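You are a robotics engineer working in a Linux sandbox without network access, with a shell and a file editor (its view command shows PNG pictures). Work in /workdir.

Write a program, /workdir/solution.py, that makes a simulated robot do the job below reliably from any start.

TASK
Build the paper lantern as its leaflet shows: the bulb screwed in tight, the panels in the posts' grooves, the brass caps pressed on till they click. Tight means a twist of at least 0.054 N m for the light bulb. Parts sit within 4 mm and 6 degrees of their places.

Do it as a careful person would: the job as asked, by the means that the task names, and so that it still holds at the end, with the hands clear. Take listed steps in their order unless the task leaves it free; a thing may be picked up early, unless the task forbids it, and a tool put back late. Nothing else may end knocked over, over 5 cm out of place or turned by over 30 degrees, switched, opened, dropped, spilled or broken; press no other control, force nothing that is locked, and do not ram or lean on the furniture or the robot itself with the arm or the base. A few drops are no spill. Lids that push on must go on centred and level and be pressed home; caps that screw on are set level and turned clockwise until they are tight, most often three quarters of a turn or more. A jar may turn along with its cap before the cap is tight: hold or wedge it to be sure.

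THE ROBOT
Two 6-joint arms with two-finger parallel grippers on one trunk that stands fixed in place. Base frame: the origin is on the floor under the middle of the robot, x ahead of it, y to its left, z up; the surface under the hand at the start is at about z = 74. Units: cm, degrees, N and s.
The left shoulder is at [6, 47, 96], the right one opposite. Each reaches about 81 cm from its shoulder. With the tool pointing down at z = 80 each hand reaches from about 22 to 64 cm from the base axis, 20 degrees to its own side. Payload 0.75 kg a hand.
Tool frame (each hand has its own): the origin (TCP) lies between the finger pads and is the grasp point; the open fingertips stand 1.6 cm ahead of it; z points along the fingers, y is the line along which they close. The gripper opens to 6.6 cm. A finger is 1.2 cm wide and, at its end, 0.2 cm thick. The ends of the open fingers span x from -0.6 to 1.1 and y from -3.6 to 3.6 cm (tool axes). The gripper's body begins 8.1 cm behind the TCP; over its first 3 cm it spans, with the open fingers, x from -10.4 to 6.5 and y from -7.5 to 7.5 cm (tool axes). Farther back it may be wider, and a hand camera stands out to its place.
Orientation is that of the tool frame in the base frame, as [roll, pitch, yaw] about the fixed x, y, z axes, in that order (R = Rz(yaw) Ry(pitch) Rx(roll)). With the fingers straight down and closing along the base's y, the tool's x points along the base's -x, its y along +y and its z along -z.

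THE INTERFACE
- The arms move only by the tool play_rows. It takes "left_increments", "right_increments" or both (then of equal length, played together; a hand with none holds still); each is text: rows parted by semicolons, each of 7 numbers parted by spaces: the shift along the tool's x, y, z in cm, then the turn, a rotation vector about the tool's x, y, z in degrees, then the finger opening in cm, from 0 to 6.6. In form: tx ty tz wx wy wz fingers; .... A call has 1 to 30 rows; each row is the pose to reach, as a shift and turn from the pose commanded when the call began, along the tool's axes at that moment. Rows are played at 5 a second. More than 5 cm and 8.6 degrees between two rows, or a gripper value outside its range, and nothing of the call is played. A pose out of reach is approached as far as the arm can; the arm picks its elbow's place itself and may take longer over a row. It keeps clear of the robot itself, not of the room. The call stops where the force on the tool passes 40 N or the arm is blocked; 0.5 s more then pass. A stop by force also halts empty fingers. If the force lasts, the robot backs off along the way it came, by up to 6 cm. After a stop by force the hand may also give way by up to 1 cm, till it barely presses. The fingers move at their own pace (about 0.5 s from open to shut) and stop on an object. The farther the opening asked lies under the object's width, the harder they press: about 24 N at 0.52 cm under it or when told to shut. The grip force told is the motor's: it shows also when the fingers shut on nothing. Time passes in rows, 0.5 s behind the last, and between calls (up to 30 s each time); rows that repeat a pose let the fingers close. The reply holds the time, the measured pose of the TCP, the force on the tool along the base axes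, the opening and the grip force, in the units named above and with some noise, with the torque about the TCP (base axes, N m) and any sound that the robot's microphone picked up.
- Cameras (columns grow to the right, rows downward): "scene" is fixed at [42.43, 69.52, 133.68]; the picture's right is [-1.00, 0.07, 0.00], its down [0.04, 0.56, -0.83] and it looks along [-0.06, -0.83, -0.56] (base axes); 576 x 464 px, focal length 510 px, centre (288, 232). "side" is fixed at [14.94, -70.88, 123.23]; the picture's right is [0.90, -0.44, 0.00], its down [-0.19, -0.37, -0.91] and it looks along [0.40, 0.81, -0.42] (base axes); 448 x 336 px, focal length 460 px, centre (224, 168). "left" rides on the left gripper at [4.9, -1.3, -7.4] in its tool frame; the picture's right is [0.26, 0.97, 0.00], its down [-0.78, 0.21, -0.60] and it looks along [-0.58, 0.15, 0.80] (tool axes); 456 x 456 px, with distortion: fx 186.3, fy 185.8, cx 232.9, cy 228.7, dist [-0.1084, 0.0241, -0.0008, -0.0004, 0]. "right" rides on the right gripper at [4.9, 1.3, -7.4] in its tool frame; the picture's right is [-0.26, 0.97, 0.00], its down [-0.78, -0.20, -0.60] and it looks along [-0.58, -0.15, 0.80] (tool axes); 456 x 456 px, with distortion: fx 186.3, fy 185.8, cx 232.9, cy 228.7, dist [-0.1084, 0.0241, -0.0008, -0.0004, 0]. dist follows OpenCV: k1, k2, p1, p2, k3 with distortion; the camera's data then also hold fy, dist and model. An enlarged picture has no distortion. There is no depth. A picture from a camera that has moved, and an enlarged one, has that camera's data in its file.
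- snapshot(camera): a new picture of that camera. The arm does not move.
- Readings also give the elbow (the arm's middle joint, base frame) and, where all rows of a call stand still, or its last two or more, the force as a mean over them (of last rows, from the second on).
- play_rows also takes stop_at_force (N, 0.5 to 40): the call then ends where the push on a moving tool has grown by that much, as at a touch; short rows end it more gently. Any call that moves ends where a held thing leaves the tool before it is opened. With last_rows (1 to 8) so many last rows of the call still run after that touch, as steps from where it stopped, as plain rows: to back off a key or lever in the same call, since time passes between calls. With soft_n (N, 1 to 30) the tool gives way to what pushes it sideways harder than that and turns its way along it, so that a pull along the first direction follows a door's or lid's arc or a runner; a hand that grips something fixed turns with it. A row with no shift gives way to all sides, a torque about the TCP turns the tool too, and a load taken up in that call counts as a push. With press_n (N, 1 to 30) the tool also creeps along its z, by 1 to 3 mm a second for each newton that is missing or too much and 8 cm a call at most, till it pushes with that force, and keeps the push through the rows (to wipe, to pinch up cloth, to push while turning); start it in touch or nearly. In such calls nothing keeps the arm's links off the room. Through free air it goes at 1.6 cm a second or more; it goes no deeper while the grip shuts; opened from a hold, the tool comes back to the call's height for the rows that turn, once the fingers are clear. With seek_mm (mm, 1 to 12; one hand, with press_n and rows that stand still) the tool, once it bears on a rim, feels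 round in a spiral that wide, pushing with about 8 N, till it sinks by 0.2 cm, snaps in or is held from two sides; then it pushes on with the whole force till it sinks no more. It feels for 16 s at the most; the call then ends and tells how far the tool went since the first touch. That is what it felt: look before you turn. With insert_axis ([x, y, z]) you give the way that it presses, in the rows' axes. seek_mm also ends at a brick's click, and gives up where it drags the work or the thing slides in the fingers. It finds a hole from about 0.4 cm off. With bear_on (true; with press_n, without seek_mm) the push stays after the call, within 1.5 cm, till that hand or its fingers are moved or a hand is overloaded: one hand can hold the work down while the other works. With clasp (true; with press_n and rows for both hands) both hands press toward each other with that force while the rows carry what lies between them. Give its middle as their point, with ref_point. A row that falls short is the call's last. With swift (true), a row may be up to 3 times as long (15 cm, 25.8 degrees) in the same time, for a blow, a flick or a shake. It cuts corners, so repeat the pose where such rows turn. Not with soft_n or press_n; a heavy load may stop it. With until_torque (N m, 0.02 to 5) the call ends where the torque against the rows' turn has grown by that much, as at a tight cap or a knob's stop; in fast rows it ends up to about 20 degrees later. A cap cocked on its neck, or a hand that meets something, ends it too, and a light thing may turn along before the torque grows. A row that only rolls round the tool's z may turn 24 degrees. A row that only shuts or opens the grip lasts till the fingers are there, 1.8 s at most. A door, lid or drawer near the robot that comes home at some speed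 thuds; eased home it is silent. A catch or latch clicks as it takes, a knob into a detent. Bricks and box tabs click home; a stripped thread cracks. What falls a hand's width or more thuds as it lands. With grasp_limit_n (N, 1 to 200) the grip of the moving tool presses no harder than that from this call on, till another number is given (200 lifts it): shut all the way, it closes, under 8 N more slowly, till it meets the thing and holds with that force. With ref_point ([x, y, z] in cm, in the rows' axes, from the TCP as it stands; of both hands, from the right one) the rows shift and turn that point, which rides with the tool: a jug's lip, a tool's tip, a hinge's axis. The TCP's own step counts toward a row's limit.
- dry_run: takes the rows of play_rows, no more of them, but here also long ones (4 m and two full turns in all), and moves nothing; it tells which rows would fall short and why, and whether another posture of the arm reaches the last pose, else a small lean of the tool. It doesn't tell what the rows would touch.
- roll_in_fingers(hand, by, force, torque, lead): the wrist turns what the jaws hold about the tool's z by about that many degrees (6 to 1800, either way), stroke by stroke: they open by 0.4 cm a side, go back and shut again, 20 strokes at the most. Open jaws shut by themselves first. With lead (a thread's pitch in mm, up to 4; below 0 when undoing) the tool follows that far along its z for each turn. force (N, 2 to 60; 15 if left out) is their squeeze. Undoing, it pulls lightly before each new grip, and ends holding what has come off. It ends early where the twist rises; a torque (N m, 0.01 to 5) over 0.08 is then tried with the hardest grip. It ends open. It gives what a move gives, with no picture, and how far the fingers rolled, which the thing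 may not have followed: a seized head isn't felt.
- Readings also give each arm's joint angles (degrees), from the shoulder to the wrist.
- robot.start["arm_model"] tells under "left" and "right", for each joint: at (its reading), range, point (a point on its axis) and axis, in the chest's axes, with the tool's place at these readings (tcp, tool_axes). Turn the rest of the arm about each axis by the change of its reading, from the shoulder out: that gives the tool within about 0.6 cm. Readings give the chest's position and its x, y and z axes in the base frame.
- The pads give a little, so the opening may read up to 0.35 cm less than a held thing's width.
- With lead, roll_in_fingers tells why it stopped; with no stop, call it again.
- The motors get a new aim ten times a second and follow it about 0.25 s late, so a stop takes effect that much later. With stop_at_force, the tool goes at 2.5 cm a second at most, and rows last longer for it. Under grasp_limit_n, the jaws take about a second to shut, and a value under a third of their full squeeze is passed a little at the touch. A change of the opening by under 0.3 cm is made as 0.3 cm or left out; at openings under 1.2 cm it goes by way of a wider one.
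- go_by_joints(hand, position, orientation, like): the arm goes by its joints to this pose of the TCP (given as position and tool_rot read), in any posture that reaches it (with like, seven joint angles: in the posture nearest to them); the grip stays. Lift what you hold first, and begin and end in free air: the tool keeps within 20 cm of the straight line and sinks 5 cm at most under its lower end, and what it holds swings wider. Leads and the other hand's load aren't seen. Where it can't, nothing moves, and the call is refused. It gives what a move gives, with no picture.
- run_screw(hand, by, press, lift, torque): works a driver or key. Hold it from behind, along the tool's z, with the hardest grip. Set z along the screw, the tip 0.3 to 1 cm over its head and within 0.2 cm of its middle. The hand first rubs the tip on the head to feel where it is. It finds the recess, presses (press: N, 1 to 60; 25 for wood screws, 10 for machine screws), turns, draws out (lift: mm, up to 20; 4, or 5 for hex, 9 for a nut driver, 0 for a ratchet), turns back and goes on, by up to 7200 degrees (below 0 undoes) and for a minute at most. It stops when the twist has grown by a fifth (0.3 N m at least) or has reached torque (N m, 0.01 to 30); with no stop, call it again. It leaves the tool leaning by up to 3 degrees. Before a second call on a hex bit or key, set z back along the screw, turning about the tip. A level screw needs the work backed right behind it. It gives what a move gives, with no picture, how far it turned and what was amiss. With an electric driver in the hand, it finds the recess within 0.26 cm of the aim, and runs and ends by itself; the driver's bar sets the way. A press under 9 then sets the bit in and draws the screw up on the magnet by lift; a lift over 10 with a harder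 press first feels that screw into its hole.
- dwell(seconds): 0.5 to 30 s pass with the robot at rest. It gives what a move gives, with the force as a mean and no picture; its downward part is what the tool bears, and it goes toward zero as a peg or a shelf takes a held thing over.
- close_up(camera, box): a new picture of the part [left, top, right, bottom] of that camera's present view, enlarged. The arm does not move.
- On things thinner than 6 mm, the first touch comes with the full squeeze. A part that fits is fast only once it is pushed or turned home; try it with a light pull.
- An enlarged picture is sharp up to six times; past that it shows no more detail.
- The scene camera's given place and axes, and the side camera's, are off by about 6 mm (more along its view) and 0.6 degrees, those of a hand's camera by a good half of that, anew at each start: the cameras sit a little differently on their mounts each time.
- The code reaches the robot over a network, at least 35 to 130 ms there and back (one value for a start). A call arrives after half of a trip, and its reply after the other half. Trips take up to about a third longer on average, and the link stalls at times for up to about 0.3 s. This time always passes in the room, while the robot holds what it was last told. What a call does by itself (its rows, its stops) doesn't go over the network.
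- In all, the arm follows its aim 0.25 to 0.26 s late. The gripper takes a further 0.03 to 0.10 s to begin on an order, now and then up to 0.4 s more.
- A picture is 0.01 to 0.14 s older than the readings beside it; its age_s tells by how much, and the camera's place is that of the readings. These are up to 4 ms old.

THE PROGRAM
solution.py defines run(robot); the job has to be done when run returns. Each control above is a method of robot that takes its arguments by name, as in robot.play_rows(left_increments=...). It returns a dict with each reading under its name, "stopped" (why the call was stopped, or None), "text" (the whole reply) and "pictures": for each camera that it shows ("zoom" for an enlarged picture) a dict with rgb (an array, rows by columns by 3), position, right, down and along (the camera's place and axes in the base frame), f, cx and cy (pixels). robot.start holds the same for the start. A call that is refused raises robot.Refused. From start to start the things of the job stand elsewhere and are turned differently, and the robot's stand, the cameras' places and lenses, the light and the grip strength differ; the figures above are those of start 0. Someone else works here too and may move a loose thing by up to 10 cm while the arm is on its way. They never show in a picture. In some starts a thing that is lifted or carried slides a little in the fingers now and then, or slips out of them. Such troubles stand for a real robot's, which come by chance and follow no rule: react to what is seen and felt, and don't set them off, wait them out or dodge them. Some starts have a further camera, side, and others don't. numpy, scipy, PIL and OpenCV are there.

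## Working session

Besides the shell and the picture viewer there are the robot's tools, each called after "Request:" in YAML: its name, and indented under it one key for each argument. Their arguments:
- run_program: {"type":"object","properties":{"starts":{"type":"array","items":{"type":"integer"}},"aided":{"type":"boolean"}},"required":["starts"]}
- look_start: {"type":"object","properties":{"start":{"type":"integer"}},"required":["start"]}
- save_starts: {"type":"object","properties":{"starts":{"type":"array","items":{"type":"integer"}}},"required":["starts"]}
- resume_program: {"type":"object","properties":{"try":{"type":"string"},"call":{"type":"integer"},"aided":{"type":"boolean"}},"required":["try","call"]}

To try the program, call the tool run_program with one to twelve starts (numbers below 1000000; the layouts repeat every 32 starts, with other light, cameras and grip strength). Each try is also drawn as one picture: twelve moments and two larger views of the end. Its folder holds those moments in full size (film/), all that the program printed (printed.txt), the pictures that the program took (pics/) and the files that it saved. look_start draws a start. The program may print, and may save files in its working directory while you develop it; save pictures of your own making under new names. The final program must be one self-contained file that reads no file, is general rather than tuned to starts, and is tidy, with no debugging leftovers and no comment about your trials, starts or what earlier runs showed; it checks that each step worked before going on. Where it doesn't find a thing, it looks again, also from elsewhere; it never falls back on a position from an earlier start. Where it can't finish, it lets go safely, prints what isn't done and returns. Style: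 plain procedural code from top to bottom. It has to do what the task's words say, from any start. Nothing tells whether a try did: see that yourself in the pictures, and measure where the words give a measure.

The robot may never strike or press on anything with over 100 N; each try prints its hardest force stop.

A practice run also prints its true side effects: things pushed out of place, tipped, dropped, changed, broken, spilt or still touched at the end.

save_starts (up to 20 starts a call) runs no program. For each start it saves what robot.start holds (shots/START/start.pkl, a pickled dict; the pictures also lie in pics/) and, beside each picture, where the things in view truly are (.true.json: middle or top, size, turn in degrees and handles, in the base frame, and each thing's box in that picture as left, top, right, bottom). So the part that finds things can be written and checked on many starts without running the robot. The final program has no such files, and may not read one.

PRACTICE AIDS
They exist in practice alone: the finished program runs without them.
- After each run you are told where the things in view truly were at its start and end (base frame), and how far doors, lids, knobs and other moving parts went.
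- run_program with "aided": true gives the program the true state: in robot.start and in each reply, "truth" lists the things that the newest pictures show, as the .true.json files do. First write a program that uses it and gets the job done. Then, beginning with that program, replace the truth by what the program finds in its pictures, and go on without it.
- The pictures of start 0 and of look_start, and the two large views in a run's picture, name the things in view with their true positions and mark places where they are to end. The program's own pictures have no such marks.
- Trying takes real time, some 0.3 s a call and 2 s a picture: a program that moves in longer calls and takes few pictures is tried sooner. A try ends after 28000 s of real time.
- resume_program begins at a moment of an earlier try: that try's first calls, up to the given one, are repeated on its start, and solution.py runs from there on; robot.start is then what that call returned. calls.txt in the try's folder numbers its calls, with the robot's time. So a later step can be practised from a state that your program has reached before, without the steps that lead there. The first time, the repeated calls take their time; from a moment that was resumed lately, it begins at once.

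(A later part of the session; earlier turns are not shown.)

```bash
cd /workdir && cat src/e_motion.py src/h_grips.py
```

```text
# ---------------------------------------------------------------- keeping clear of things

FAR = 6.0
GROUND = [(np.eye(4), np.array([((20, -120, 60), (120, 120, TABLE - 0.01))])),
          (np.eye(4), np.array([((-30, -70, 70), (18.5, 70, 84))]))]


def box_list(bodies):
    """The poses of the middles of all the bodies' boxes, and their half sizes."""
    return (np.concatenate([pose[..., None, :, :] @ shift(*boxes.mean(1).T) for pose, boxes in bodies], -3),
            np.concatenate([(boxes[:, 1] - boxes[:, 0]) / 2 for _, boxes in bodies]))


def gaps(moving, fixed, far=FAR):
    """For each of the moving bodies' stacked poses, their distance from the fixed boxes (by separating axes)."""
    (a, half_a), (b, half_b) = box_list(moving), fixed
    local = ((a[:, :, None, None, :3, 3] - b[:, None, :3, 3]) @ b[:, :3, :3])[..., 0, :]
    rough = np.linalg.norm(np.maximum(np.abs(local) - half_b, 0), axis=-1) - np.linalg.norm(half_a, axis=1)[:, None]
    n, k, m = np.nonzero(rough < far)
    own = np.swapaxes(a[n, k, :3, :3], 1, 2) @ b[m, :3, :3]
    square = np.broadcast_to(np.eye(3), own.shape)
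    axes = unit(np.concatenate([square, own, np.cross(square[:, :, None], own[:, None] + 1e-7).reshape(-1, 9, 3)], 1))
    apart = (np.abs(axes @ local[n, k, m, :, None]) - np.abs(axes) @ half_b[m, :, None]
             - np.abs(axes @ np.swapaxes(own, 1, 2)) @ half_a[k, :, None])
    result = np.full(len(a), far)
    np.minimum.at(result, n, apart.max(1)[:, 0])
    return result


def grown(bodies, margin):
    return [(pose, boxes + np.array([[-margin], [margin]])) for pose, boxes in bodies]


def holder_of(cell, name):
    while name is not None and name not in HANDS:
        name = cell["parents"][name]
    return name


def arm_at(cell, hand, q, opening=None):
    """The bodies of an arm at these joint angles, with the part that it holds."""
    arm, links = cell["arms"][hand], link_poses(shoulder(cell, hand), q)
    bodies = arm_bodies(hand, links, arm["width"] if opening is None else opening)
    return bodies + [(links[6] @ cell["poses"][name], shape_of(name)["boxes"]) for name in [arm["holds"]] if name]


def loose_bodies(cell, without=()):
    return [(pose_of(cell, name), shape_of(name)["boxes"]) for name in parts(cell)
            if name not in without and not holder_of(cell, name)]


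def room(cell, without=(), more=()):
    """The boxes of everything but the arms."""
    return box_list(GROUND + cell["scenery"] + cell["ceiling"] + loose_bodies(cell, without) + list(more))


def other_arm(cell, hand):
    return grown(arm_at(cell, OTHER[hand], joints(cell, OTHER[hand])), 2.0)


# ---------------------------------------------------------------- finding a way

JOINT_REACH = np.array([45, 45, 35, 20, 22, 12])


def finely(way, step=1.0):
    """More postures along a way through the joints' space, so that no part of the arm goes far between two."""
    way = np.asarray(way)
    along = np.r_[0, np.cumsum(np.linalg.norm(np.diff(way, axis=0) * JOINT_REACH, axis=1) + 1e-6)]
    places = np.union1d(along, np.arange(0, along[-1], step))
    return np.stack([np.interp(places, along, joint) for joint in way.T], 1)


def straight_way(cell, hand, start, end):
    count = int(np.linalg.norm(start[:3, 3] - end[:3, 3]) / 0.7) + 3
    return posture(shoulder(cell, hand), between(start, end, np.linspace(0, 1, count)))


def find_way(cell, hand, goal, margin, fixed):
    """Postures that lead to the goal with a margin, which may be less near tight ends. None if there are none."""
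    base, rng = shoulder(cell, hand), cell["random"]
    ends = np.array([joints(cell, hand), goal])
    tools = forward(base, ends)
    tight = gaps(arm_at(cell, hand, ends), fixed)

    def clear(qs):
        from_ends = np.linalg.norm((qs[:, None] - ends) * JOINT_REACH, axis=2)
        needed = np.minimum(margin, (tight - 0.15 + 0.1 * from_ends).min(1))
        return gaps(arm_at(cell, hand, qs), fixed, margin + 0.1) >= needed

    if clear(finely(ends, 1.5)).all():
        return ends
    beside = [shift(0, 0, up) @ tools @ shift(0, 0, -back) for up in (0, 3, 7, 12, 18) for back in (0, 3, 8)][1:]
    around = (ends[0] + rng.uniform(size=(90, 1)) * (ends[1] - ends[0])
              + DEG * rng.normal((0, -18, 0, 0, 0, 0), (14, 14, 18, 20, 22, 22), (90, 6)))
    nodes = np.concatenate([posture(base, np.concatenate(beside)), around])
    nodes = np.concatenate([ends, nodes[(joint_room(nodes) > -8 * DEG) & clear(nodes)]])
    cost = np.linalg.norm((nodes[:, None] - nodes) * JOINT_REACH, axis=2) + 4
    checked = set()
    for _ in range(500):
        before = dijkstra(cost, indices=0, return_predecessors=True)[1]
        if before[1] < 0:
            break
        route = [1]
        while route[0]:
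            route.insert(0, before[route[0]])
        for a, b in zip(route, route[1:]):
            if (a, b) not in checked and not clear(finely(nodes[[a, b]], 1.5)).all():
                cost[a, b] = cost[b, a] = np.inf
                break
            checked.add((a, b))
        else:
            return nodes[route]
    return None


# ---------------------------------------------------------------- moving
# A joint trails its command: by its friction, in the direction that it last turned, and by what it
# sags. Both grow with the lever of the hand's weight. What is left over is learned on the spot as a trim.

FRICTION = DEG * np.array([[0.11, 0.03, 0.2, 0.17, 0.22, 0.12], [0, 0.016, 0.0075, 0, 0, 0]])
SAG = DEG * np.array([[0, 0.18, 0, 0, 0, 0], [0, 0.027, 0.013, 0.06, 0.03, 0]])
STIFFNESS = np.array([43, 265, 227, 10.4, 37, 10.4]) * 100
PARKED = {"left": DEG * np.array([-25, -28, 118, 0, 75, 0]), "right": DEG * np.array([25, -28, 118, 0, 75, 0])}


def torques(links, point, force):
    return np.r_[force, np.cross(point, force)] @ joint_twists(links)


def give(cell, hand, links, force):
    """How far the joints give way when the hand exerts a force at the foot of what it holds, or at its tips."""
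    held = cell["arms"][hand]["holds"]
    return torques(links, (links[6] @ (cell["poses"][held] if held else shift(0.3, 0, FINGER_TIP)))[:3, 3], force) / STIFFNESS


def aim_for(cell, hand, q):
    """The command that brings an arm to a true posture."""
    arm, links = cell["arms"][hand], link_poses(shoulder(cell, hand), q)
    levers = torques(links, apply(links[6], (0, 0, -12)), Z)
    lag = arm["way"] * (FRICTION[0] + FRICTION[1] * np.abs(levers)) + SAG[0] + SAG[1] * levers
    return q - joints(cell, hand) + arm["read"] + lag + arm["trim"] + give(cell, hand, links, arm["lift"] * Z)


def play(cell, hand, aims, opening=None, **options):
    """Sends rows that command these joint angles. Gives the robot's last reply."""
    arm = cell["arms"][hand]
    if opening is not None:
        arm["opening"] = opening
    for first in range(0, len(aims), 30):
        chunk = aims[first:first + 30]
        steps = inverse(forward(SHOULDER[hand], arm["aim"])) @ forward(SHOULDER[hand], chunk)
        rows = [np.r_[to_twist(step) / (1, 1, 1, DEG, DEG, DEG), arm["opening"]] for step in steps]
        text = "; ".join(" ".join(f"{value:.4f}" for value in row) for row in rows)
        reply = note(cell, cell["robot"].play_rows(**{hand + "_increments": text}, **options))
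        arm["aim"] = chunk[-1]
        if reply["stopped"]:
            restate_aim(cell, hand)
        if arm["holds"] and arm["width"] < 0.2:
            name, arm["holds"], arm["lift"] = arm["holds"], None, 0
            lose(cell, name)
            raise RuntimeError(f"{name} is no longer in the hand")
        if reply["stopped"]:
            break
    return reply


def restate_aim(cell, hand):
    """After the robot has moved or stopped by itself, commands the pose at which the hand is."""
    arm = cell["arms"][hand]
    arm.update(trim=np.zeros(6), way=np.zeros(6), goal=joints(cell, hand))
    arm["aim"] = aim_for(cell, hand, arm["goal"])
    tool = forward(SHOULDER[hand], arm["aim"])
    angles = np.insert(arm["aim"] * JOINT_SIGN[hand] / DEG, 2, 0)
    try:
        note(cell, cell["robot"].go_by_joints(hand=hand, position=tool[:3, 3].tolist(), like=angles.tolist(),
                                              orientation=Rotation.from_matrix(tool[:3, :3]).as_euler("xyz", True).tolist()))
    except cell["robot"].Refused:
        pass


def follow(cell, hand, way, pace=3.0, hold=0, **options):
    """Moves along a way of true postures, by about pace cm a row. Gives the robot's last reply."""
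    arm = cell["arms"][hand]
    way = finely(way, 0.5)
    aims, arm["goal"] = [arm["aim"]], way[-1]
    for before, q in zip(way, way[1:]):
        arm["way"] = np.clip(arm["way"] + (q - before) / (0.05 * DEG), -1, 1)
        arm["trim"] = arm["trim"] * np.exp(-np.abs(q - before).max() / (30 * DEG))
        aims.append(aim_for(cell, hand, q))
    tools = forward(SHOULDER[hand], np.array(aims))
    steps = np.abs(np.diff(aims, axis=0)).max(1) / (2.0 * DEG)
    for k, step in enumerate(inverse(tools[:-1]) @ tools[1:]):
        twist = to_twist(step)
        steps[k] = max(steps[k], np.linalg.norm(twist[:3]), np.linalg.norm(twist[3:]) / (1.8 * DEG)) + 1e-9
    along = np.r_[0, np.cumsum(steps)]
    count = int(along[-1] / pace) + 1
    share = np.arange(1, count + 1) / count
    places = np.r_[share - 0.5 * np.sin(2 * np.pi * share) / (2 * np.pi), np.ones(hold)] * along[-1]
    return play(cell, hand, np.stack([np.interp(places, along, joint) for joint in np.array(aims).T], 1), **options)


def go_straight(cell, hand, pose, pace=1.5, **options):
    return follow(cell, hand, straight_way(cell, hand, pose_of(cell, hand), pose), pace, **options)


def push(cell, hand, steps, pace=0.8, **options):
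    """Goes on from the last goal through tool poses, each with a force that the hand exerts if it is held there."""
    qs = [posture(shoulder(cell, hand), tool) for tool, _ in steps]
    way = [q + give(cell, hand, link_poses(shoulder(cell, hand), q), force) for q, (_, force) in zip(qs, steps)]
    return follow(cell, hand, [cell["arms"][hand]["goal"]] + way, pace, **options)


def settle(cell, hand, pose, tolerance=0.2, point=(0, 0, 0), tries=4):
    """Brings a point of the tool, in free air, to where it is with the tool at this pose."""
    arm, goal = cell["arms"][hand], posture(shoulder(cell, hand), pose)
    go_straight(cell, hand, pose, 1.2)
    for _ in range(tries):
        if np.linalg.norm(apply(pose_of(cell, hand), point) - apply(pose, point)) < tolerance:
            break
        miss = goal - joints(cell, hand)
        arm["trim"] = arm["trim"] + np.clip(0.5 * miss, -0.5 * DEG, 0.5 * DEG)
        follow(cell, hand, [joints(cell, hand), goal], 1.5)


def set_fingers(cell, hand, opening, **options):
    return play(cell, hand, np.array([cell["arms"][hand]["aim"]] * 3), opening, **options)


def travel(cell, hand, goal, pace=3.0, **options):
    """Goes to a posture round all that is known. Tells whether the hand got there."""
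    for margin in (2.5, 1.6, 1.0):
        way = find_way(cell, hand, goal, margin, room(cell, more=other_arm(cell, hand)))
        if way is not None:
            return not follow(cell, hand, way, pace * min(1, margin / 2), **options)["stopped"]
    return False


def make_room(cell, hand, postures):
    """Parks the other arm if this one, on its way through these postures, would come near it."""
    way = finely(np.concatenate([[joints(cell, hand)], postures]), 4.0)
    if gaps(arm_at(cell, hand, way), box_list(other_arm(cell, hand))).min() < 3:
        travel(cell, OTHER[hand], PARKED[OTHER[hand]])


# ---------------------------------------------------------------- ways to hold the parts
# A grip is a pose of the tool in the part's axes. A cap that is taken askew turns as the fingers
# shut, so each grip has a second pose for when it is held. Ease is the opposite of cost.

BACK, SPARE, LIFT = 4.5, 0.9, 4.5
SLANT = {"bulb": 0.55, "cap": 0.12}


def grip_set(kind, grips, cost, width, squeeze=200, held=None):
    body = [(grips, np.concatenate([body_boxes(hand) for hand in HANDS]))]
    keep = gaps(body, box_list([(np.eye(4), SHAPES[kind]["boxes"])])) > 0.7
    return {"taken": grips[keep], "held": (grips if held is None else held)[keep], "cost": cost[keep],
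            "width": (width + 0 * cost)[keep], "squeeze": squeeze}


def base_grips():
    azimuth, lean = combinations(all_round(24), np.arange(0, 46, 15) * DEG)
    low_edge = FINGER_TIP * np.cos(lean) + 0.6 * np.sin(lean)
    grips = shift(0, 0, BASE_TOP + 0.4 + low_edge) @ tool_turn(azimuth, lean) @ shift(-0.3, 0, 0)
    grips[:, :2, 3] -= 0.5 * grips[:, :2, 2]
    return grip_set("base", grips, (lean / (35 * DEG)) ** 2, 3.15)


def post_grips():
    height, azimuth, lean = combinations([8, 9.5, 11, 12.5, 14], all_round(4), np.arange(-60, 71, 10) * DEG)
    cost = ((height - 9) / 4) ** 2 + ((np.abs(lean) - 40 * DEG) / (30 * DEG)) ** 2 + 1.0 * (lean <= 0)
    return grip_set("post", shift(0, 0, height) @ tool_turn(azimuth, lean) @ shift(-0.3, 0, 0), cost, 1.6)


def panel_grips():
    along, azimuth, lean = combinations(np.arange(-3.75, 3.8, 0.75), all_round(2), np.arange(-70, 71, 10) * DEG)
    grips = turn_z(azimuth) @ shift(along, 0, PANEL_HEIGHT - 0.3) @ tool_turn(0, lean) @ shift(-0.3, 0, 0)
    return grip_set("panel", grips, (along / 3.5) ** 2 + (lean / (60 * DEG)) ** 2 + 0.5 * (lean < -20 * DEG), 0.5)


def frame_grips():
    azimuth, lean = combinations(all_round(2), np.arange(-30, 61, 10) * DEG)
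    grips = shift(0, 0, HANDLE_TOP - 0.6) @ tool_turn(azimuth, lean) @ shift(-0.3, 0, 0)
    return grip_set("frame", grips, ((lean - 15 * DEG) / (35 * DEG)) ** 2, 1.22)


def round_grips(kind, heights, skews, pull):
    """Grips all round a body of revolution; and, for one that lies, grips that are askew to it."""
    leans = np.arange(-130, 131, 10) * DEG
    sideways = all_round(24)[np.abs(np.sin(all_round(24))) < SLANT[kind]]
    height, azimuth, lean, skew = np.c_[combinations(heights, all_round(24), leans, [0]),
                                        combinations(heights, sideways, leans, np.array(skews) * DEG)]
    width = 2 * np.interp(height + 0.5, *SHAPES[kind]["profile"].T[::-1]) + 2 * np.abs(skew)
    return shift(0, 0, height), skew, tool_turn(azimuth, lean) @ shift(-0.3, 0, -pull), width


def cap_grips():
    middle, skew, grips, width = round_grips("cap", [1.3], np.r_[-120:-14:15, 15:121:15], 0.95)
    endways = np.abs(skew) > 50 * DEG
    return grip_set("cap", middle @ turn_x(skew) @ grips, (wrap(skew, np.pi / 2) / (20 * DEG)) ** 2 + 2 * endways,
                    np.where(endways, 2.7 + 0.4 * np.abs(np.cos(skew)), width),
                    held=middle @ turn_x(endways * np.sign(skew) * np.pi / 2) @ grips)


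def bulb_grips():
    middle, skew, grips, width = round_grips("bulb", [1.0, 2.5, 3.9, 5.3], [-30, -15, 15, 30], 0.4)
    cost = (skew / (15 * DEG)) ** 2 + ((middle[:, 2, 3] - 4.8) / 2.5) ** 2
    return grip_set("bulb", middle @ turn_x(skew) @ grips, cost, width, 12)


GRIPS = {"base": base_grips(), "post": post_grips(), "panel": panel_grips(), "frame": frame_grips(),
         "cap": cap_grips(), "bulb": bulb_grips()}


def clearance(cell, hand, tools, opening, fixed):
    """The room that an arm has at these tool poses. The fingertips may come right down to the table."""
    base = shoulder(cell, hand)
    bodies = arm_bodies(hand, link_poses(base, posture(base, tools)), opening)
    lowered = np.concatenate([shift(0, 0, -0.8) @ fixed[0][:1], fixed[0][1:]]), fixed[1]
    return np.minimum(gaps(bodies[:-2], fixed, 2.0) - 0.5, gaps(bodies[-2:], lowered, 1.5))


def reach_ease(cell, hand, tools, rise, least_elbow):
    """How far from the limits of its joints an arm is at these tool poses, above them and behind them."""
    qs = posture(shoulder(cell, hand), np.array([tools, shift(0, 0, rise) @ tools, tools @ shift(0, 0, -BACK)]))
    bend = np.minimum(joint_room(qs), qs[..., 2] - least_elbow).min(0) / DEG
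    lean = np.arccos(np.clip(-tools[..., 2, 2], -1, 1)) / DEG
    return np.where((bend > 1) & (lean < 78), -(np.maximum(15 - bend, 0) / 8) ** 2 - (lean / 70) ** 4, -np.inf)


def ease(cell, hand, name, places, state, before, rise=LIFT, most=1200):
    """For each place of a part and each grip, how easily a hand comes and goes there, added to an ease before.

    Only the most promising are tried for room; with most = 0, what stands in the way is disregarded.
    """
    grips, widths = GRIPS[kind_of(name)][state], GRIPS[kind_of(name)]["width"]
    if holder_of(cell, name):
        grips, widths = inverse(cell["poses"][name])[None], np.array([cell["arms"][hand]["width"]])
    result = np.zeros((len(places), len(grips))) + before
    slant, down = np.abs(places[:, 2, :3] @ grips[:, :3, 1].T), places[:, 2, :3] @ grips[:, :3, 2].T < -0.2
    place, grip = np.nonzero(np.isfinite(result) & down & (slant < (0.6 if len(grips) == 1 else SLANT.get(kind_of(name), 0.12))))
    tools = places[place] @ grips[grip]
    reach = reach_ease(cell, hand, tools, rise, 25 * DEG if state == "taken" else 35 * DEG)
    score = result[place, grip] + reach - (slant[place, grip] / 0.25) ** 2
    best = np.flatnonzero(np.isfinite(score))
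    best = best[np.argsort(-score[best])[:most or None]]
    fixed, free = room(cell, [name]), np.full(len(best), 1.5)
    for up, back in ((0, 0), (0, 0.5), (0, 1), (0.33, 0), (0.66, 0), (1, 0)):
        if most and len(best):
            passing = shift(0, 0, up * rise) @ tools[best] @ shift(0, 0, -back * BACK)
            free = np.minimum(free, clearance(cell, hand, passing, widths[grip[best]] + SPARE * (up == 0), fixed))
            best, free = best[free > 0.1], free[free > 0.1]
    result[:] = -np.inf
    result[place[best], grip[best]] = score[best] - (np.maximum(1.2 - free, 0) / 0.6) ** 2
    return result


def ease_of_taking(cell, hand, name):
    """For each grip, how easily a hand takes a part where it is. Grips like those tried before count less."""
    if holder_of(cell, name):
        return np.array([0 if holder_of(cell, name) == hand else -np.inf])
    grips, pose = GRIPS[kind_of(name)], pose_of(cell, name)
    repeats = sum(np.linalg.norm((pose @ grips["taken"] - tool) * (3, 3, 3, 1), axis=(1, 2)) < 2
                  for by, tool in cell["tried"] if by == hand and np.linalg.norm((tool - pose)[:3, 3]) < 15)
    return ease(cell, hand, name, pose[None], "taken", -grips["cost"] - 3 * repeats)[0]


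def best_move(cell, name, places, costs=0, rise=LIFT):
    """The easiest way to carry a part to one of the places: its ease, the hand, the grip's and the place's index."""
    moves = []
    for hand in HANDS:
        before = ease_of_taking(cell, hand, name) - np.reshape(costs, (-1, 1))
        scores = ease(cell, hand, name, places, "held", before, rise)
        place, grip = np.unravel_index(np.argmax(scores), scores.shape)
        moves.append((scores[place, grip], hand, grip, place))
    return max(moves, key=lambda move: move[0])


# ---------------------------------------------------------------- where the parts belong, in the base's axes

GROOVE_TOP = POST_TOP - BASE_TOP
OVER_PINS = GROOVE_TOP + 2.6
BULB_TIGHT = 3.04


def post_place(corner):
    """A post at a corner, its grooves facing its neighbours."""
    return shift(*PITCH * CORNERS[corner], HOLE_FLOOR) @ turn_z(np.pi + corner * np.pi / 2)


def panel_place(side, flip=0, along=0, across=0, height=0, swing=0, end=1):
    """A panel on a side. One of its ends is shifted toward its post and outward; the other swings out."""
    return (turn_z(side * np.pi / 2) @ shift(end * (PANEL_HALF + along), PITCH + across, BASE_TOP + height)
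            @ turn_z(-end * swing) @ shift(-end * PANEL_HALF, 0, 0) @ turn_z(flip * np.pi))


# In the leaflet's order: for each seat of a kind, the poses at which a hand may let go of the part.
GOALS = {"bulb": [shift(0, 0, SOCKET_TOP - 0.9) @ turn_z(all_round(24))],
         "post": [post_place(corner)[None] for corner in range(4)],
         "panel": [panel_place(side, np.arange(6) % 2, height=np.repeat([0, 2, 4], 2)) for side in range(4)],
         "frame": [shift(0, 0, POST_TOP) @ turn_z(all_round(4))],
         "cap": [shift(x, y, POST_TOP + PLATE) @ turn_z(all_round(24)) for x, y in PITCH * CORNERS]}
RISE = {"base": LIFT, "bulb": LIFT, "post": LIFT, "panel": OVER_PINS, "frame": LIFT, "cap": 3.0}


def seat(cell, local):
    """Carries a pose, or a stack of them, from the base's axes to the room's."""
    return pose_of(cell, "base") @ local


def drop_costs(goals):
    return goals[:, 2, 3] - goals[0, 2, 3]
```

```bash
cd /workdir && cat src/i_handling.py src/j_steps.py
```

```text
# ---------------------------------------------------------------- taking, carrying and letting go

WEIGHT = {"base": 4.0, "frame": 1.0}
RELAY_COST = 3.5
TABLE_EDGE = -8.0
RESTS = {"cap": np.r_[turn_z(all_round(12)) @ LYING["cap"], turn_z(all_round(12))],
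         "bulb": turn_z(all_round(12)) @ LYING["bulb"], "frame": turn_z(all_round(12)), "base": turn_z(all_round(12))}


def go_to(cell, hand, tool, **options):
    """Brings the tool to a pose through free air, with the other arm out of the way."""
    q = posture(shoulder(cell, hand), tool)
    make_room(cell, hand, [q])
    insist(travel(cell, hand, q, **options) or (
        travel(cell, OTHER[hand], PARKED[OTHER[hand]]) and travel(cell, hand, q, **options)), "no free way")


def widest_opening(cell, hand, name, tool, width):
    """An opening that leaves the fingers as much room outside as inside."""
    spares = np.arange(SPARE, 2.3, 0.2)
    free = clearance(cell, hand, np.array([tool] * len(spares)), width + spares, room(cell, [name]))
    return min(6.6, width + spares[np.argmax(np.minimum(free + 0.1, spares / 2) + 0.05 * spares)])


def reach_for(cell, hand, name, grip, width):
    """Looks at a part once more from close by and puts the open fingers round it."""
    planned = pose_of(cell, name) @ grip
    go_to(cell, hand, planned @ shift(0, 0, -BACK), opening=widest_opening(cell, hand, name, planned, width), hold=1)
    seen = sharpen(cell, name, hand, [grip[:3, 3]], 0.12, [name], rounds=3)[name]
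    if not seen and cell["parents"][name] is None:
        lose(cell, name)
    insist(seen, f"{name} is not where it was")
    tool = pose_of(cell, name) @ grip
    insist(np.linalg.norm(tool[:3, 3] - planned[:3, 3]) < 1.5, f"{name} has moved")
    make_room(cell, hand, [posture(shoulder(cell, hand), tool)])
    settle(cell, hand, tool @ shift(0, 0, -2.8), 0.25)
    settle(cell, hand, tool, 0.2, tries=2)


def take_hold(cell, hand, name, grip):
    holding, arm = GRIPS[kind_of(name)], cell["arms"][hand]
    taken, held, width = (holding[key][grip] for key in ("taken", "held", "width"))
    cell["tried"] = cell["tried"][-3:] + [(hand, pose_of(cell, name) @ taken)]
    reach_for(cell, hand, name, taken, width)
    tool = pose_of(cell, name) @ taken
    set_fingers(cell, hand, 0, grasp_limit_n=holding["squeeze"])
    miss = to_twist(inverse(pose_of(cell, hand)) @ tool) * (1, 0, 1, 0, 1, 0)
    cell["taken from"][name] = cell["poses"][name], cell["parents"][name]
    set_frame(cell, name, from_twist(miss) @ inverse(held), doubt(0.01, 0.1), hand)
    loosen(cell, name, slide_doubt(cell, name, 0.15, 2))
    if kind_of(name) in LYING:
        askew = max(abs(held[2, 1]), abs(taken[2, 1] - held[2, 1]))
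        loosen(cell, name, doubt(0.03, (2, 2, 4 + 30 * askew * (askew < 0.7)), held))
    arm.update(holds=name, lift=WEIGHT.get(name, 0))


def pick_up(cell, hand, name, grip):
    take_hold(cell, hand, name, grip)
    go_straight(cell, hand, shift(0, 0, LIFT) @ pose_of(cell, hand), 1.2, hold=1)
    line_up(cell, hand, None, shape_of(name)["boxes"][0], 0.25)
    cell["tried"] = []


def let_go(cell, hand, pose, covariance, parent=None):
    """Opens the fingers and draws back. The part is taken to be at this pose."""
    arm = cell["arms"][hand]
    name, tool = arm["holds"], pose_of(cell, hand)
    arm.update(holds=None, lift=0)
    set_frame(cell, name, pose, covariance, parent)
    set_fingers(cell, hand, widest_opening(cell, hand, name, tool, arm["width"] + 0.2))
    go_straight(cell, hand, tool @ shift(0, 0, -BACK))


def tool_for(cell, hand, place):
    """The tool's pose that brings the held part to a place."""
    return place @ inverse(cell["poses"][cell["arms"][hand]["holds"]])


def bring_over(cell, hand, place, rise=LIFT):
    go_to(cell, hand, tool_for(cell, hand, shift(0, 0, rise) @ place), hold=1)
    make_room(cell, hand, [posture(shoulder(cell, hand), tool_for(cell, hand, place))])


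def hover(cell, hand, place, tolerance=0.2, tries=3):
    """Brings the held part to a place in free air."""
    settle(cell, hand, tool_for(cell, hand, place), tolerance, cell["poses"][cell["arms"][hand]["holds"]][:3, 3], tries)


def ease_in(cell, hand, *steps, pace=0.8):
    """Goes on through places of the held part, each with the force that it exerts if it is held up there."""
    return push(cell, hand, [(tool_for(cell, hand, place), force) for place, force in steps], pace)


def line_up(cell, hand, onto, points, tolerance, others=()):
    """Looks at the held part, and at what it goes onto, till some points of it are known well against that.

    Where the cameras at hand do not suffice, the other hand comes to look.
    """
    name = cell["arms"][hand]["holds"]
    loosen(cell, name, slide_doubt(cell, name, 0.15, 3))
    if onto:
        loosen(cell, "base", doubt((0.1, 0.1, 0), (0, 0, 0.7)))
    names = [onto] * bool(onto) + list(others) + [name]
    seen = sharpen(cell, name, onto, points, tolerance, names)
    if not seen[name]:
        loosen(cell, name, slide_doubt(cell, name, 0.5, 20))
    if not seen[name] or point_doubt(cell, onto, name, points) > 2 * tolerance:
        working = grown(arm_at(cell, hand, joints(cell, hand)), 5)
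        again = sharpen(cell, name, onto, points, tolerance, names, OTHER[hand], working, 3)
        insist(seen[name] or again[name], f"{name} is not seen in the hand")


def put_down(cell, hand, place):
    name = cell["arms"][hand]["holds"]
    bring_over(cell, hand, place)
    line_up(cell, hand, None, [(0, 0, 0)], 0.2)
    hover(cell, hand, shift(0, 0, 1.2) @ place, 0.3)
    ease_in(cell, hand, (place, -(1 + cell["arms"][hand]["lift"]) * Z))
    let_go(cell, hand, place, resting_doubt(name, place, 0.4, 6))
    sharpen(cell, name, hand, [(0, 0, 0)], 0.15, [name], rounds=2)


def table_spots(cell, step):
    """Points of the table before the leaflets that things may be put on."""
    return apply(pose_of(cell, "racks"), grid_points(np.arange(-5, 27, step), np.arange(-39, 9, step), [0]))


def resting_places(cell, name, margin, count):
    """Some poses at which a part may be put down, a margin away from everything else."""
    places = (shift(*table_spots(cell, 1.5).T)[:, None] @ RESTS[kind_of(name)]).reshape(-1, 4, 4)
    places = cell["random"].permutation(places)[:5 * count]
    fixed = box_list(cell["scenery"] + loose_bodies(cell, [name]) + cell["reserved"])
    return places[gaps([(places, shape_of(name)["boxes"])], fixed, margin + 0.1) > margin][:count]


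def onward_ease(cell, name, places, goals, before):
    """How easily a part could get from each of the places to a goal, at once or by way of one more place."""
    kind, results = kind_of(name), []
    cell = dict(cell, parents={**cell["parents"], name: None})
    for hand in HANDS:
        at_goal = ease(cell, hand, name, goals, "held", -GRIPS[kind]["cost"], RISE[kind], 3000).max(0)
        for grips in (at_goal, -GRIPS[kind]["cost"] - 4 * RELAY_COST):
            results.append(ease(cell, hand, name, places, "taken", before[:, None] + grips).max(1))
    return np.max(results, 0)


def best_relay(cell, name, goals, later):
    """The best move to a place on the table, from where the part can be brought to a goal in a later cell."""
    best, taking = (-np.inf, None, None, None), [ease_of_taking(cell, hand, name) for hand in HANDS]
    for margin, count in ((4, 300), (2.5, 500), (1.5, 800), (1, 1200)):
        enough = best[0] > np.max(taking) - 3 * RELAY_COST or np.max(taking) == -np.inf
        places = [] if enough else resting_places(cell, name, margin, count)
        if len(places):
            putting = np.array([ease(cell, hand, name, places, "held", before, most=3000) for hand, before in zip(HANDS, taking)])
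            scores = onward_ease(later, name, places, goals, putting.max((0, 2))) - RELAY_COST
            k = np.argmax(scores)
            hand, grip = np.unravel_index(np.argmax(putting[:, k]), putting[:, k].shape)
            best = max(best, (scores[k], HANDS[hand], grip, places[k]), key=lambda move: move[0])
    return best


def locate(cell, name):
    insist(name in cell["poses"] or not find_parts(cell, [name], near=cell["lost"][name]), f"{name} is not found")


def fetch(cell, name, goals):
    """Takes a part so that it can be brought to one of the goals, if need be by way of a place on the table.

    Gives the hand that has it and the goal's index.
    """
    kind = kind_of(name)
    for _ in range(10):
        locate(cell, name)
        holder = holder_of(cell, name)
        score, hand, grip, goal = best_move(cell, name, goals, drop_costs(goals), RISE[kind])
        relay = best_relay(cell, name, goals, cell) if score < -1.5 * RELAY_COST and kind in RESTS else (-np.inf,)
        if holder and relay[0] > score:
            put_down(cell, holder, relay[3])
        elif holder and score > -np.inf:
            return holder, goal
        elif holder:
            tools = tool_for(cell, holder, goals)
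            free = np.minimum(clearance(cell, holder, tools, cell["arms"][holder]["width"], room(cell)),
                              10 * joint_room(posture(shoulder(cell, holder), tools)))
            insist(free.max() > -0.2, f"{name} is held so that it cannot be put anywhere")
            return holder, np.argmax(free)
        else:
            score, hand, grip = max((score, hand, grip), relay[:3], key=lambda move: move[0])
            insist(score > -np.inf, f"{name} is out of reach")
            pick_up(cell, hand, name, grip)
    raise RuntimeError(f"{name} cannot be brought to its place")


# ---------------------------------------------------------------- the bulb

def depth_at(cell, name, place):
    """How far the origin of a part lies below a place."""
    return -(inverse(place) @ pose_of(cell, name))[2, 3]


def set_bulb(cell, name, _):
    hand, k = fetch(cell, name, seat(cell, GOALS["bulb"][0]))
    goal = GOALS["bulb"][0][k]
    bring_over(cell, hand, seat(cell, goal), 4)
    for _ in range(5):
        line_up(cell, hand, "base", [(0, 0, 0)], 0.08)
        hover(cell, hand, shift(0, 0, 1.4) @ seat(cell, goal), 0.15)
        ease_in(cell, hand, (seat(cell, goal), -2 * Z))
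        line_up(cell, hand, "base", [(0, 0, 0)], 0.15)
        offset = (inverse(seat(cell, goal)) @ pose_of(cell, name))[:3, 3]
        if offset[2] < 0.45 and np.hypot(*offset[:2]) < 0.45:
            let_go(cell, hand, goal, doubt(0.1, 4), "base")
            return
        ease_in(cell, hand, (shift(0, 0, 3) @ seat(cell, goal), 0 * Z))
    raise RuntimeError("the bulb does not go into its socket")


def free_stroke(cell, hand, place):
    """The longest turn of the wrist, upright over a place, that has room: its angle and the tool's pose at its start."""
    rolls = np.arange(-150, 151, 10) * DEG
    qs = posture(shoulder(cell, hand), place @ tool_turn(0, 0)) + np.zeros((len(rolls), 1))
    qs[:, 5] = rolls
    tools = forward(shoulder(cell, hand), qs)
    free = (joint_room(qs) > 0) & (clearance(cell, hand, shift(0, 0, -1.2) @ tools, 5.4, room(cell, ["bulb"])) > 0.8)
    length, _, first = max((np.argmin(np.r_[free[k:k + 19], False]), -abs(k - 6), k) for k in range(len(rolls)))
    return (length - 1) * 10 * DEG, tools[first]


def screw_bulb(cell):
    """Turns the bulb stroke by stroke, till it is down on its socket and the wrist feels it hold."""
    over = shift(*apply(pose_of(cell, "bulb"), (0, 0, 5.7)))
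    hand = max(HANDS, key=lambda hand: free_stroke(cell, hand, over)[0] + joint_room(
        posture(shoulder(cell, hand), over @ tool_turn(0, 0)) * (1, 1, 1, 1, 1, 0)))
    stroke, tool = free_stroke(cell, hand, over)
    insist(stroke > 0, "there is no room to turn the bulb")
    reach_for(cell, hand, "bulb", inverse(pose_of(cell, "bulb")) @ tool, 3.6)
    tool[:3, 3] = apply(pose_of(cell, "bulb"), (0, 0, 5.7))
    arm, squeeze = cell["arms"][hand], 9
    rolls = np.linspace(0, stroke, int(stroke / (15 * DEG)) + 2)[:, None] * np.eye(6)[5]
    for count in range(int(14 * np.pi / stroke)):
        set_fingers(cell, hand, 0, grasp_limit_n=squeeze)
        insist(arm["width"] > 2, "the bulb is not between the fingers")
        if count == 0:
            push(cell, hand, [(tool, -1.5 * Z)])
        aim = arm["aim"]
        twist = play(cell, hand, aim + np.r_[rolls, rolls[-1:], rolls[-1:]])[hand + "_ft_torque"][2]
        set_fingers(cell, hand, 5.4)
        play(cell, hand, aim + rolls[::-1])
        loosen(cell, "base", doubt((0.1, 0.1, 0), (0, 0, 6 if twist > 0.08 else 1.5)))
        loosen(cell, "bulb", doubt((0.02, 0.02, 0.2), (1.5, 1.5, 0)))
        insist(sharpen(cell, "bulb", "base", [(0, 0, 7)], 0.06, ["base", "bulb"])["bulb"], "the bulb is not seen")
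        down = cell["poses"]["bulb"][2, 3] < BULB_TIGHT + 0.12
        if down and twist > 0.11:
            go_straight(cell, hand, shift(0, 0, BACK) @ pose_of(cell, hand))
            return
        squeeze = min(squeeze + 1.5 * down, 16)
        tool[:3, 3] = apply(pose_of(cell, "bulb"), (0, 0, 5.35))
        if np.abs(pose_of(cell, hand)[:3, 3] - tool[:3, 3]).max() > 0.3:
            settle(cell, hand, tool, 0.25, tries=2)
    raise RuntimeError("the bulb does not get tight")


# ---------------------------------------------------------------- the posts

def tipped_post(hole, side, inset, height):
    """A post that leans toward one corner of its hole, its lowest point inset from that corner and at a height."""
    lowest = np.r_[0.8 * side, 0]
    lean = from_twist(np.r_[0, 0, 0, 8 * DEG * unit(np.cross(Z, lowest))])
    return hole @ shift(*(0.8 - inset) * side, height) @ lean @ shift(*-lowest)


def tipping_sides(cell, hand, hole):
    """The two corners of a hole that lie toward the hand, the one that leaves the arm more room first."""
    toward = CORNERS[np.argsort(CORNERS @ (inverse(hole) @ tool_for(cell, hand, hole))[:2, 2])[:2]]
    tools = tool_for(cell, hand, np.array([tipped_post(hole, side, 0.3, 1.6) for side in toward]))
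    free = clearance(cell, hand, tools, 1.6, room(cell)) + np.minimum(joint_room(posture(shoulder(cell, hand), tools)), 0.1) * 10
    return toward[np.argsort(-free)[[0, int(free.min() > 0.5)]]]


def set_post(cell, name, corner):
    """Dips a corner of the post's foot into the hole, draws it into the hole's corner and rights the post there."""
    hand, _ = fetch(cell, name, seat(cell, GOALS["post"][corner]))
    bring_over(cell, hand, seat(cell, post_place(corner)), 5)
    for attempt in range(8):
        hole = seat(cell, post_place(corner))
        side = tipping_sides(cell, hand, hole)[attempt % 2]
        go_straight(cell, hand, tool_for(cell, hand, tipped_post(hole, side, 0.3, 3)), hold=1)
        line_up(cell, hand, "base", [(0, 0, 0)], 0.06)
        hole = seat(cell, post_place(corner))
        draw = hole[:3, :2] @ unit(side)
        hover(cell, hand, tipped_post(hole, side, 0.3, 2.5))
        ease_in(cell, hand, (tipped_post(hole, side, 0.25, 1.85), -0.8 * Z),
                (tipped_post(hole, side, 0, 1.6), 0.8 * draw - 1.2 * Z))
        ease_in(cell, hand, (shift(0, 0, 1.5) @ hole, 0.4 * draw - 1.5 * Z))
        if depth_at(cell, name, hole) > -1.65:
            ease_in(cell, hand, (shift(0, 0, 0.8) @ hole, -1.5 * Z))
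        if depth_at(cell, name, hole) > -1.2:
            ease_in(cell, hand, (hole, -3 * Z))
            line_up(cell, hand, "base", [(0, 0, 0)], 0.15)
            if depth_at(cell, name, seat(cell, post_place(corner))) > -0.4:
                let_go(cell, hand, post_place(corner), doubt((0.03, 0.03, 0.1), (0.7, 0.7, 1)), "base")
                return
        ease_in(cell, hand, (shift(0, 0, 3) @ hole, 0 * Z))
    raise RuntimeError(f"{name} does not go into its hole")


# ---------------------------------------------------------------- the panels
# The grooves are hardly wider than a panel, but a post rocks in its hole and rights itself. So an
# edge of the panel tips a post over a little and slides along it, till the groove falls onto the edge.

PANEL_FEET = [(PANEL_HALF, 0, 0), (-PANEL_HALF, 0, 0)]
SWING = 11 * DEG


def rocking_posts(cell, corners):
    """The posts at these corners; they may have rocked since they were last seen."""
    posts = [cell["fitted"]["post", corner % 4] for corner in corners]
    for post in posts:
        loosen(cell, post, doubt((0.02, 0.02, 0), (0.8, 0.8, 1)))
    return posts


def in_grooves(cell, hand, side):
    """Whether both posts stand as close to the held panel as they can only with its edges in their grooves."""
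    posts = rocking_posts(cell, (side, side + 1))
    line_up(cell, hand, "base", PANEL_FEET, 0.06, posts)
    feet = apply(pose_of(cell, cell["arms"][hand]["holds"]), PANEL_FEET)
    return all(np.abs(apply(inverse(pose_of(cell, post)), feet)[:, :2]).max(1).min() < 0.74 for post in posts)


def slide_panel(cell, hand, side, flip, end, ways, pace):
    ease_in(cell, hand, *[(seat(cell, panel_place(side, flip, *way, end)), 0 * Z) for way in ways], pace=pace)


def latch_panel(cell, hand, side, flip, end, sweep):
    """Brings one edge into its groove from the side, swings the other in and lets the second post fall onto it."""
    low, slot = GROOVE_TOP - 1.2, (cell, hand, side, flip, end)
    bring_over(cell, hand, seat(cell, panel_place(side, flip, -0.6, 0, OVER_PINS, SWING, end)), 0.7)
    line_up(cell, hand, "base", PANEL_FEET, 0.08, rocking_posts(cell, (side, side + 1)))
    hover(cell, hand, seat(cell, panel_place(side, flip, -0.6, 0, GROOVE_TOP + 0.8, SWING, end)))
    slide_panel(*slot, [(-0.6, 0, low, SWING)], 0.8)
    slide_panel(*slot, [(0.1, across, low, SWING) for across in (0, sweep, -sweep, 0)], 0.25)
    slide_panel(*slot, [(0.6, 0, low, SWING), (0.6, 0, low, 0)], 0.5)
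    for height in (low, low - 1):
        slide_panel(*slot, [(0, across, height, 0) for across in (0, sweep, -sweep, 0)], 0.25)
        if in_grooves(cell, hand, side):
            return True
    return False


def lower_panel(cell, hand, goal):
    """Slides the panel down its grooves. Tells whether nothing held it up."""
    for height in (8, 4, 0):
        place = seat(cell, shift(0, 0, max(BASE_TOP + height - goal[2, 3], 0)) @ goal)
        ease_in(cell, hand, (place, -Z * (height == 0)), pace=1.0)
        if depth_at(cell, cell["arms"][hand]["holds"], place) < -0.7:
            return False
    return True


def set_panel(cell, name, side):
    hand, k = fetch(cell, name, seat(cell, GOALS["panel"][side]))
    flip = k % 2
    ends = sorted((1, -1), key=lambda end: -joint_room(posture(shoulder(cell, hand), tool_for(
        cell, hand, seat(cell, panel_place(side, flip, -0.6, 0, OVER_PINS, SWING, end))))))
    for attempt in range(6):
        end, sweep = ends[attempt // 2 % 2], 0.4 + 0.1 * (attempt % 2)
        if latch_panel(cell, hand, side, flip, end, sweep) and lower_panel(cell, hand, GOALS["panel"][side][k]):
            let_go(cell, hand, panel_place(side, flip), doubt((0.1, 0.05, 0.3), (0.7, 0.3, 0.3)), "base")
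            return
        slide_panel(cell, hand, side, flip, end, [(0, 0, OVER_PINS + 0.7, 0)], 1.0)
    raise RuntimeError(f"{name} does not go into its grooves")


# ---------------------------------------------------------------- the top frame

FRAME_HOLES = np.c_[PITCH * CORNERS, np.zeros(4)]


def over_pins(cell, place, posts):
    """The place, shifted and turned to where the posts' pins really are."""
    tips = apply(inverse(place), [apply(pose_of(cell, post), (0, 0, POST_TIP)) for post in posts])[:, :2]
    holes = PITCH * np.sign(tips)
    twist = (holes[:, 0] * tips[:, 1] - holes[:, 1] * tips[:, 0]).sum() / (holes ** 2).sum()
    return place @ flat_pose(*tips.mean(0), twist, 0)


def set_top_frame(cell, name, _):
    hand, k = fetch(cell, name, seat(cell, GOALS["frame"][0]))
    goal = GOALS["frame"][0][k]
    bring_over(cell, hand, seat(cell, goal))
    for _ in range(6):
        posts = rocking_posts(cell, range(4))
        line_up(cell, hand, "base", FRAME_HOLES, 0.07, posts)
        place = over_pins(cell, seat(cell, goal), posts)
        hover(cell, hand, shift(0, 0, 2.7) @ place, 0.12, 4)
        ease_in(cell, hand, (shift(0, 0, 1.2) @ place, 0 * Z), pace=0.4)
        if depth_at(cell, name, place) > -1.7:
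            ease_in(cell, hand, (place, -2 * Z), pace=0.5)
            line_up(cell, hand, "base", FRAME_HOLES, 0.15)
            if np.abs(apply(inverse(seat(cell, goal)) @ pose_of(cell, name), FRAME_HOLES)[:, 2]).max() < 0.7:
                let_go(cell, hand, goal, doubt((0.2, 0.2, 0.1), (0.5, 0.5, 1.5)), "base")
                return
        ease_in(cell, hand, (shift(0, 0, 4) @ place, 0 * Z))
    raise RuntimeError("the frame does not go onto the pins")


# ---------------------------------------------------------------- the caps

def on_frame(cell, goal):
    """A cap's goal, shifted to the hole of the frame where that really is."""
    place = seat(cell, goal)
    holes = apply(pose_of(cell, "frame"), FRAME_HOLES + PLATE * Z)
    place[:3, 3] = holes[np.argmin(np.linalg.norm(holes - place[:3, 3], axis=1))]
    return place


def let_sway(cell):
    loosen(cell, "frame", doubt((0.15, 0.15, 0.01), (0.1, 0.1, 0.7)))


def set_cap(cell, name, corner):
    hand, k = fetch(cell, name, seat(cell, GOALS["cap"][corner]))
    goal = GOALS["cap"][corner][k]
    bring_over(cell, hand, seat(cell, goal), RISE["cap"])
    for _ in range(6):
        let_sway(cell)
        line_up(cell, hand, "frame", [(0, 0, 0)], 0.06)
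        hover(cell, hand, shift(0, 0, 1.6) @ on_frame(cell, goal), 0.12, 4)
        ease_in(cell, hand, (shift(0, 0, 0.5) @ on_frame(cell, goal), -1.5 * Z), pace=0.5)
        let_sway(cell)
        line_up(cell, hand, "frame", [(0, 0, 0)], 0.1)
        offset = pose_of(cell, name)[:3, 3] - on_frame(cell, goal)[:3, 3]
        if offset[2] < 0.6 and np.hypot(*offset[:2]) < 0.5:
            place = inverse(pose_of(cell, "frame")) @ shift(0, 0, 0.2) @ on_frame(cell, goal)
            let_go(cell, hand, place, doubt((0.06, 0.06, 0.15), 2), "frame")
            return
        ease_in(cell, hand, (shift(0, 0, RISE["cap"]) @ on_frame(cell, goal), 0 * Z))
    raise RuntimeError(f"{name} does not go onto its pin")


def pressing_grip(cell, name):
    """The hand and the grip, as upright as can be, in which the wrist gives way least to a push downward."""
    options = []
    for hand in HANDS:
        scores = ease_of_taking(cell, hand, name)
        for grip in np.flatnonzero(np.isfinite(scores) & (GRIPS["cap"]["cost"] < 0.01)):
            tool = pose_of(cell, name) @ GRIPS["cap"]["taken"][grip]
            links = link_poses(shoulder(cell, hand), posture(shoulder(cell, hand), tool))
            bending = np.linalg.norm((torques(links, tool[:3, 3], 20 * Z) / STIFFNESS)[3:])
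            options.append((scores[grip] - bending / (2 * DEG) - joint_travel(cell, hand, posture(shoulder(cell, hand), tool)) / 200, hand, grip))
    insist(options, f"{name} is out of reach")
    return max(options)[1:]


def press_cap(cell, name):
    """Presses harder step by step, keeping the cap from drifting sideways, till it is heard to snap home."""
    hand, grip = pressing_grip(cell, name)
    home, snaps = cell["poses"][name], cell["snaps"]
    let_sway(cell)
    take_hold(cell, hand, name, grip)
    place, against = pose_of(cell, name), np.zeros(3)
    for force in (4, 7, 10, 13, 16, 19, 22, 25, 28, 32):
        reply = ease_in(cell, hand, (shift(*against) @ place, -force * Z), pace=0.6)
        if cell["snaps"] > snaps or reply["stopped"]:
            break
        against += (place[:3, 3] - pose_of(cell, name)[:3, 3]) * (1, 1, 0)
    ease_in(cell, hand, (shift(0, 0, -0.2) @ place, -2 * Z), pace=1.2)
    home[2, 3] = PLATE if cell["snaps"] > snaps else PLATE + 0.2
    let_go(cell, hand, home, doubt((0.06, 0.06, 0.1), 2), "frame")
    insist(cell["snaps"] > snaps, f"{name} has not clicked")
```

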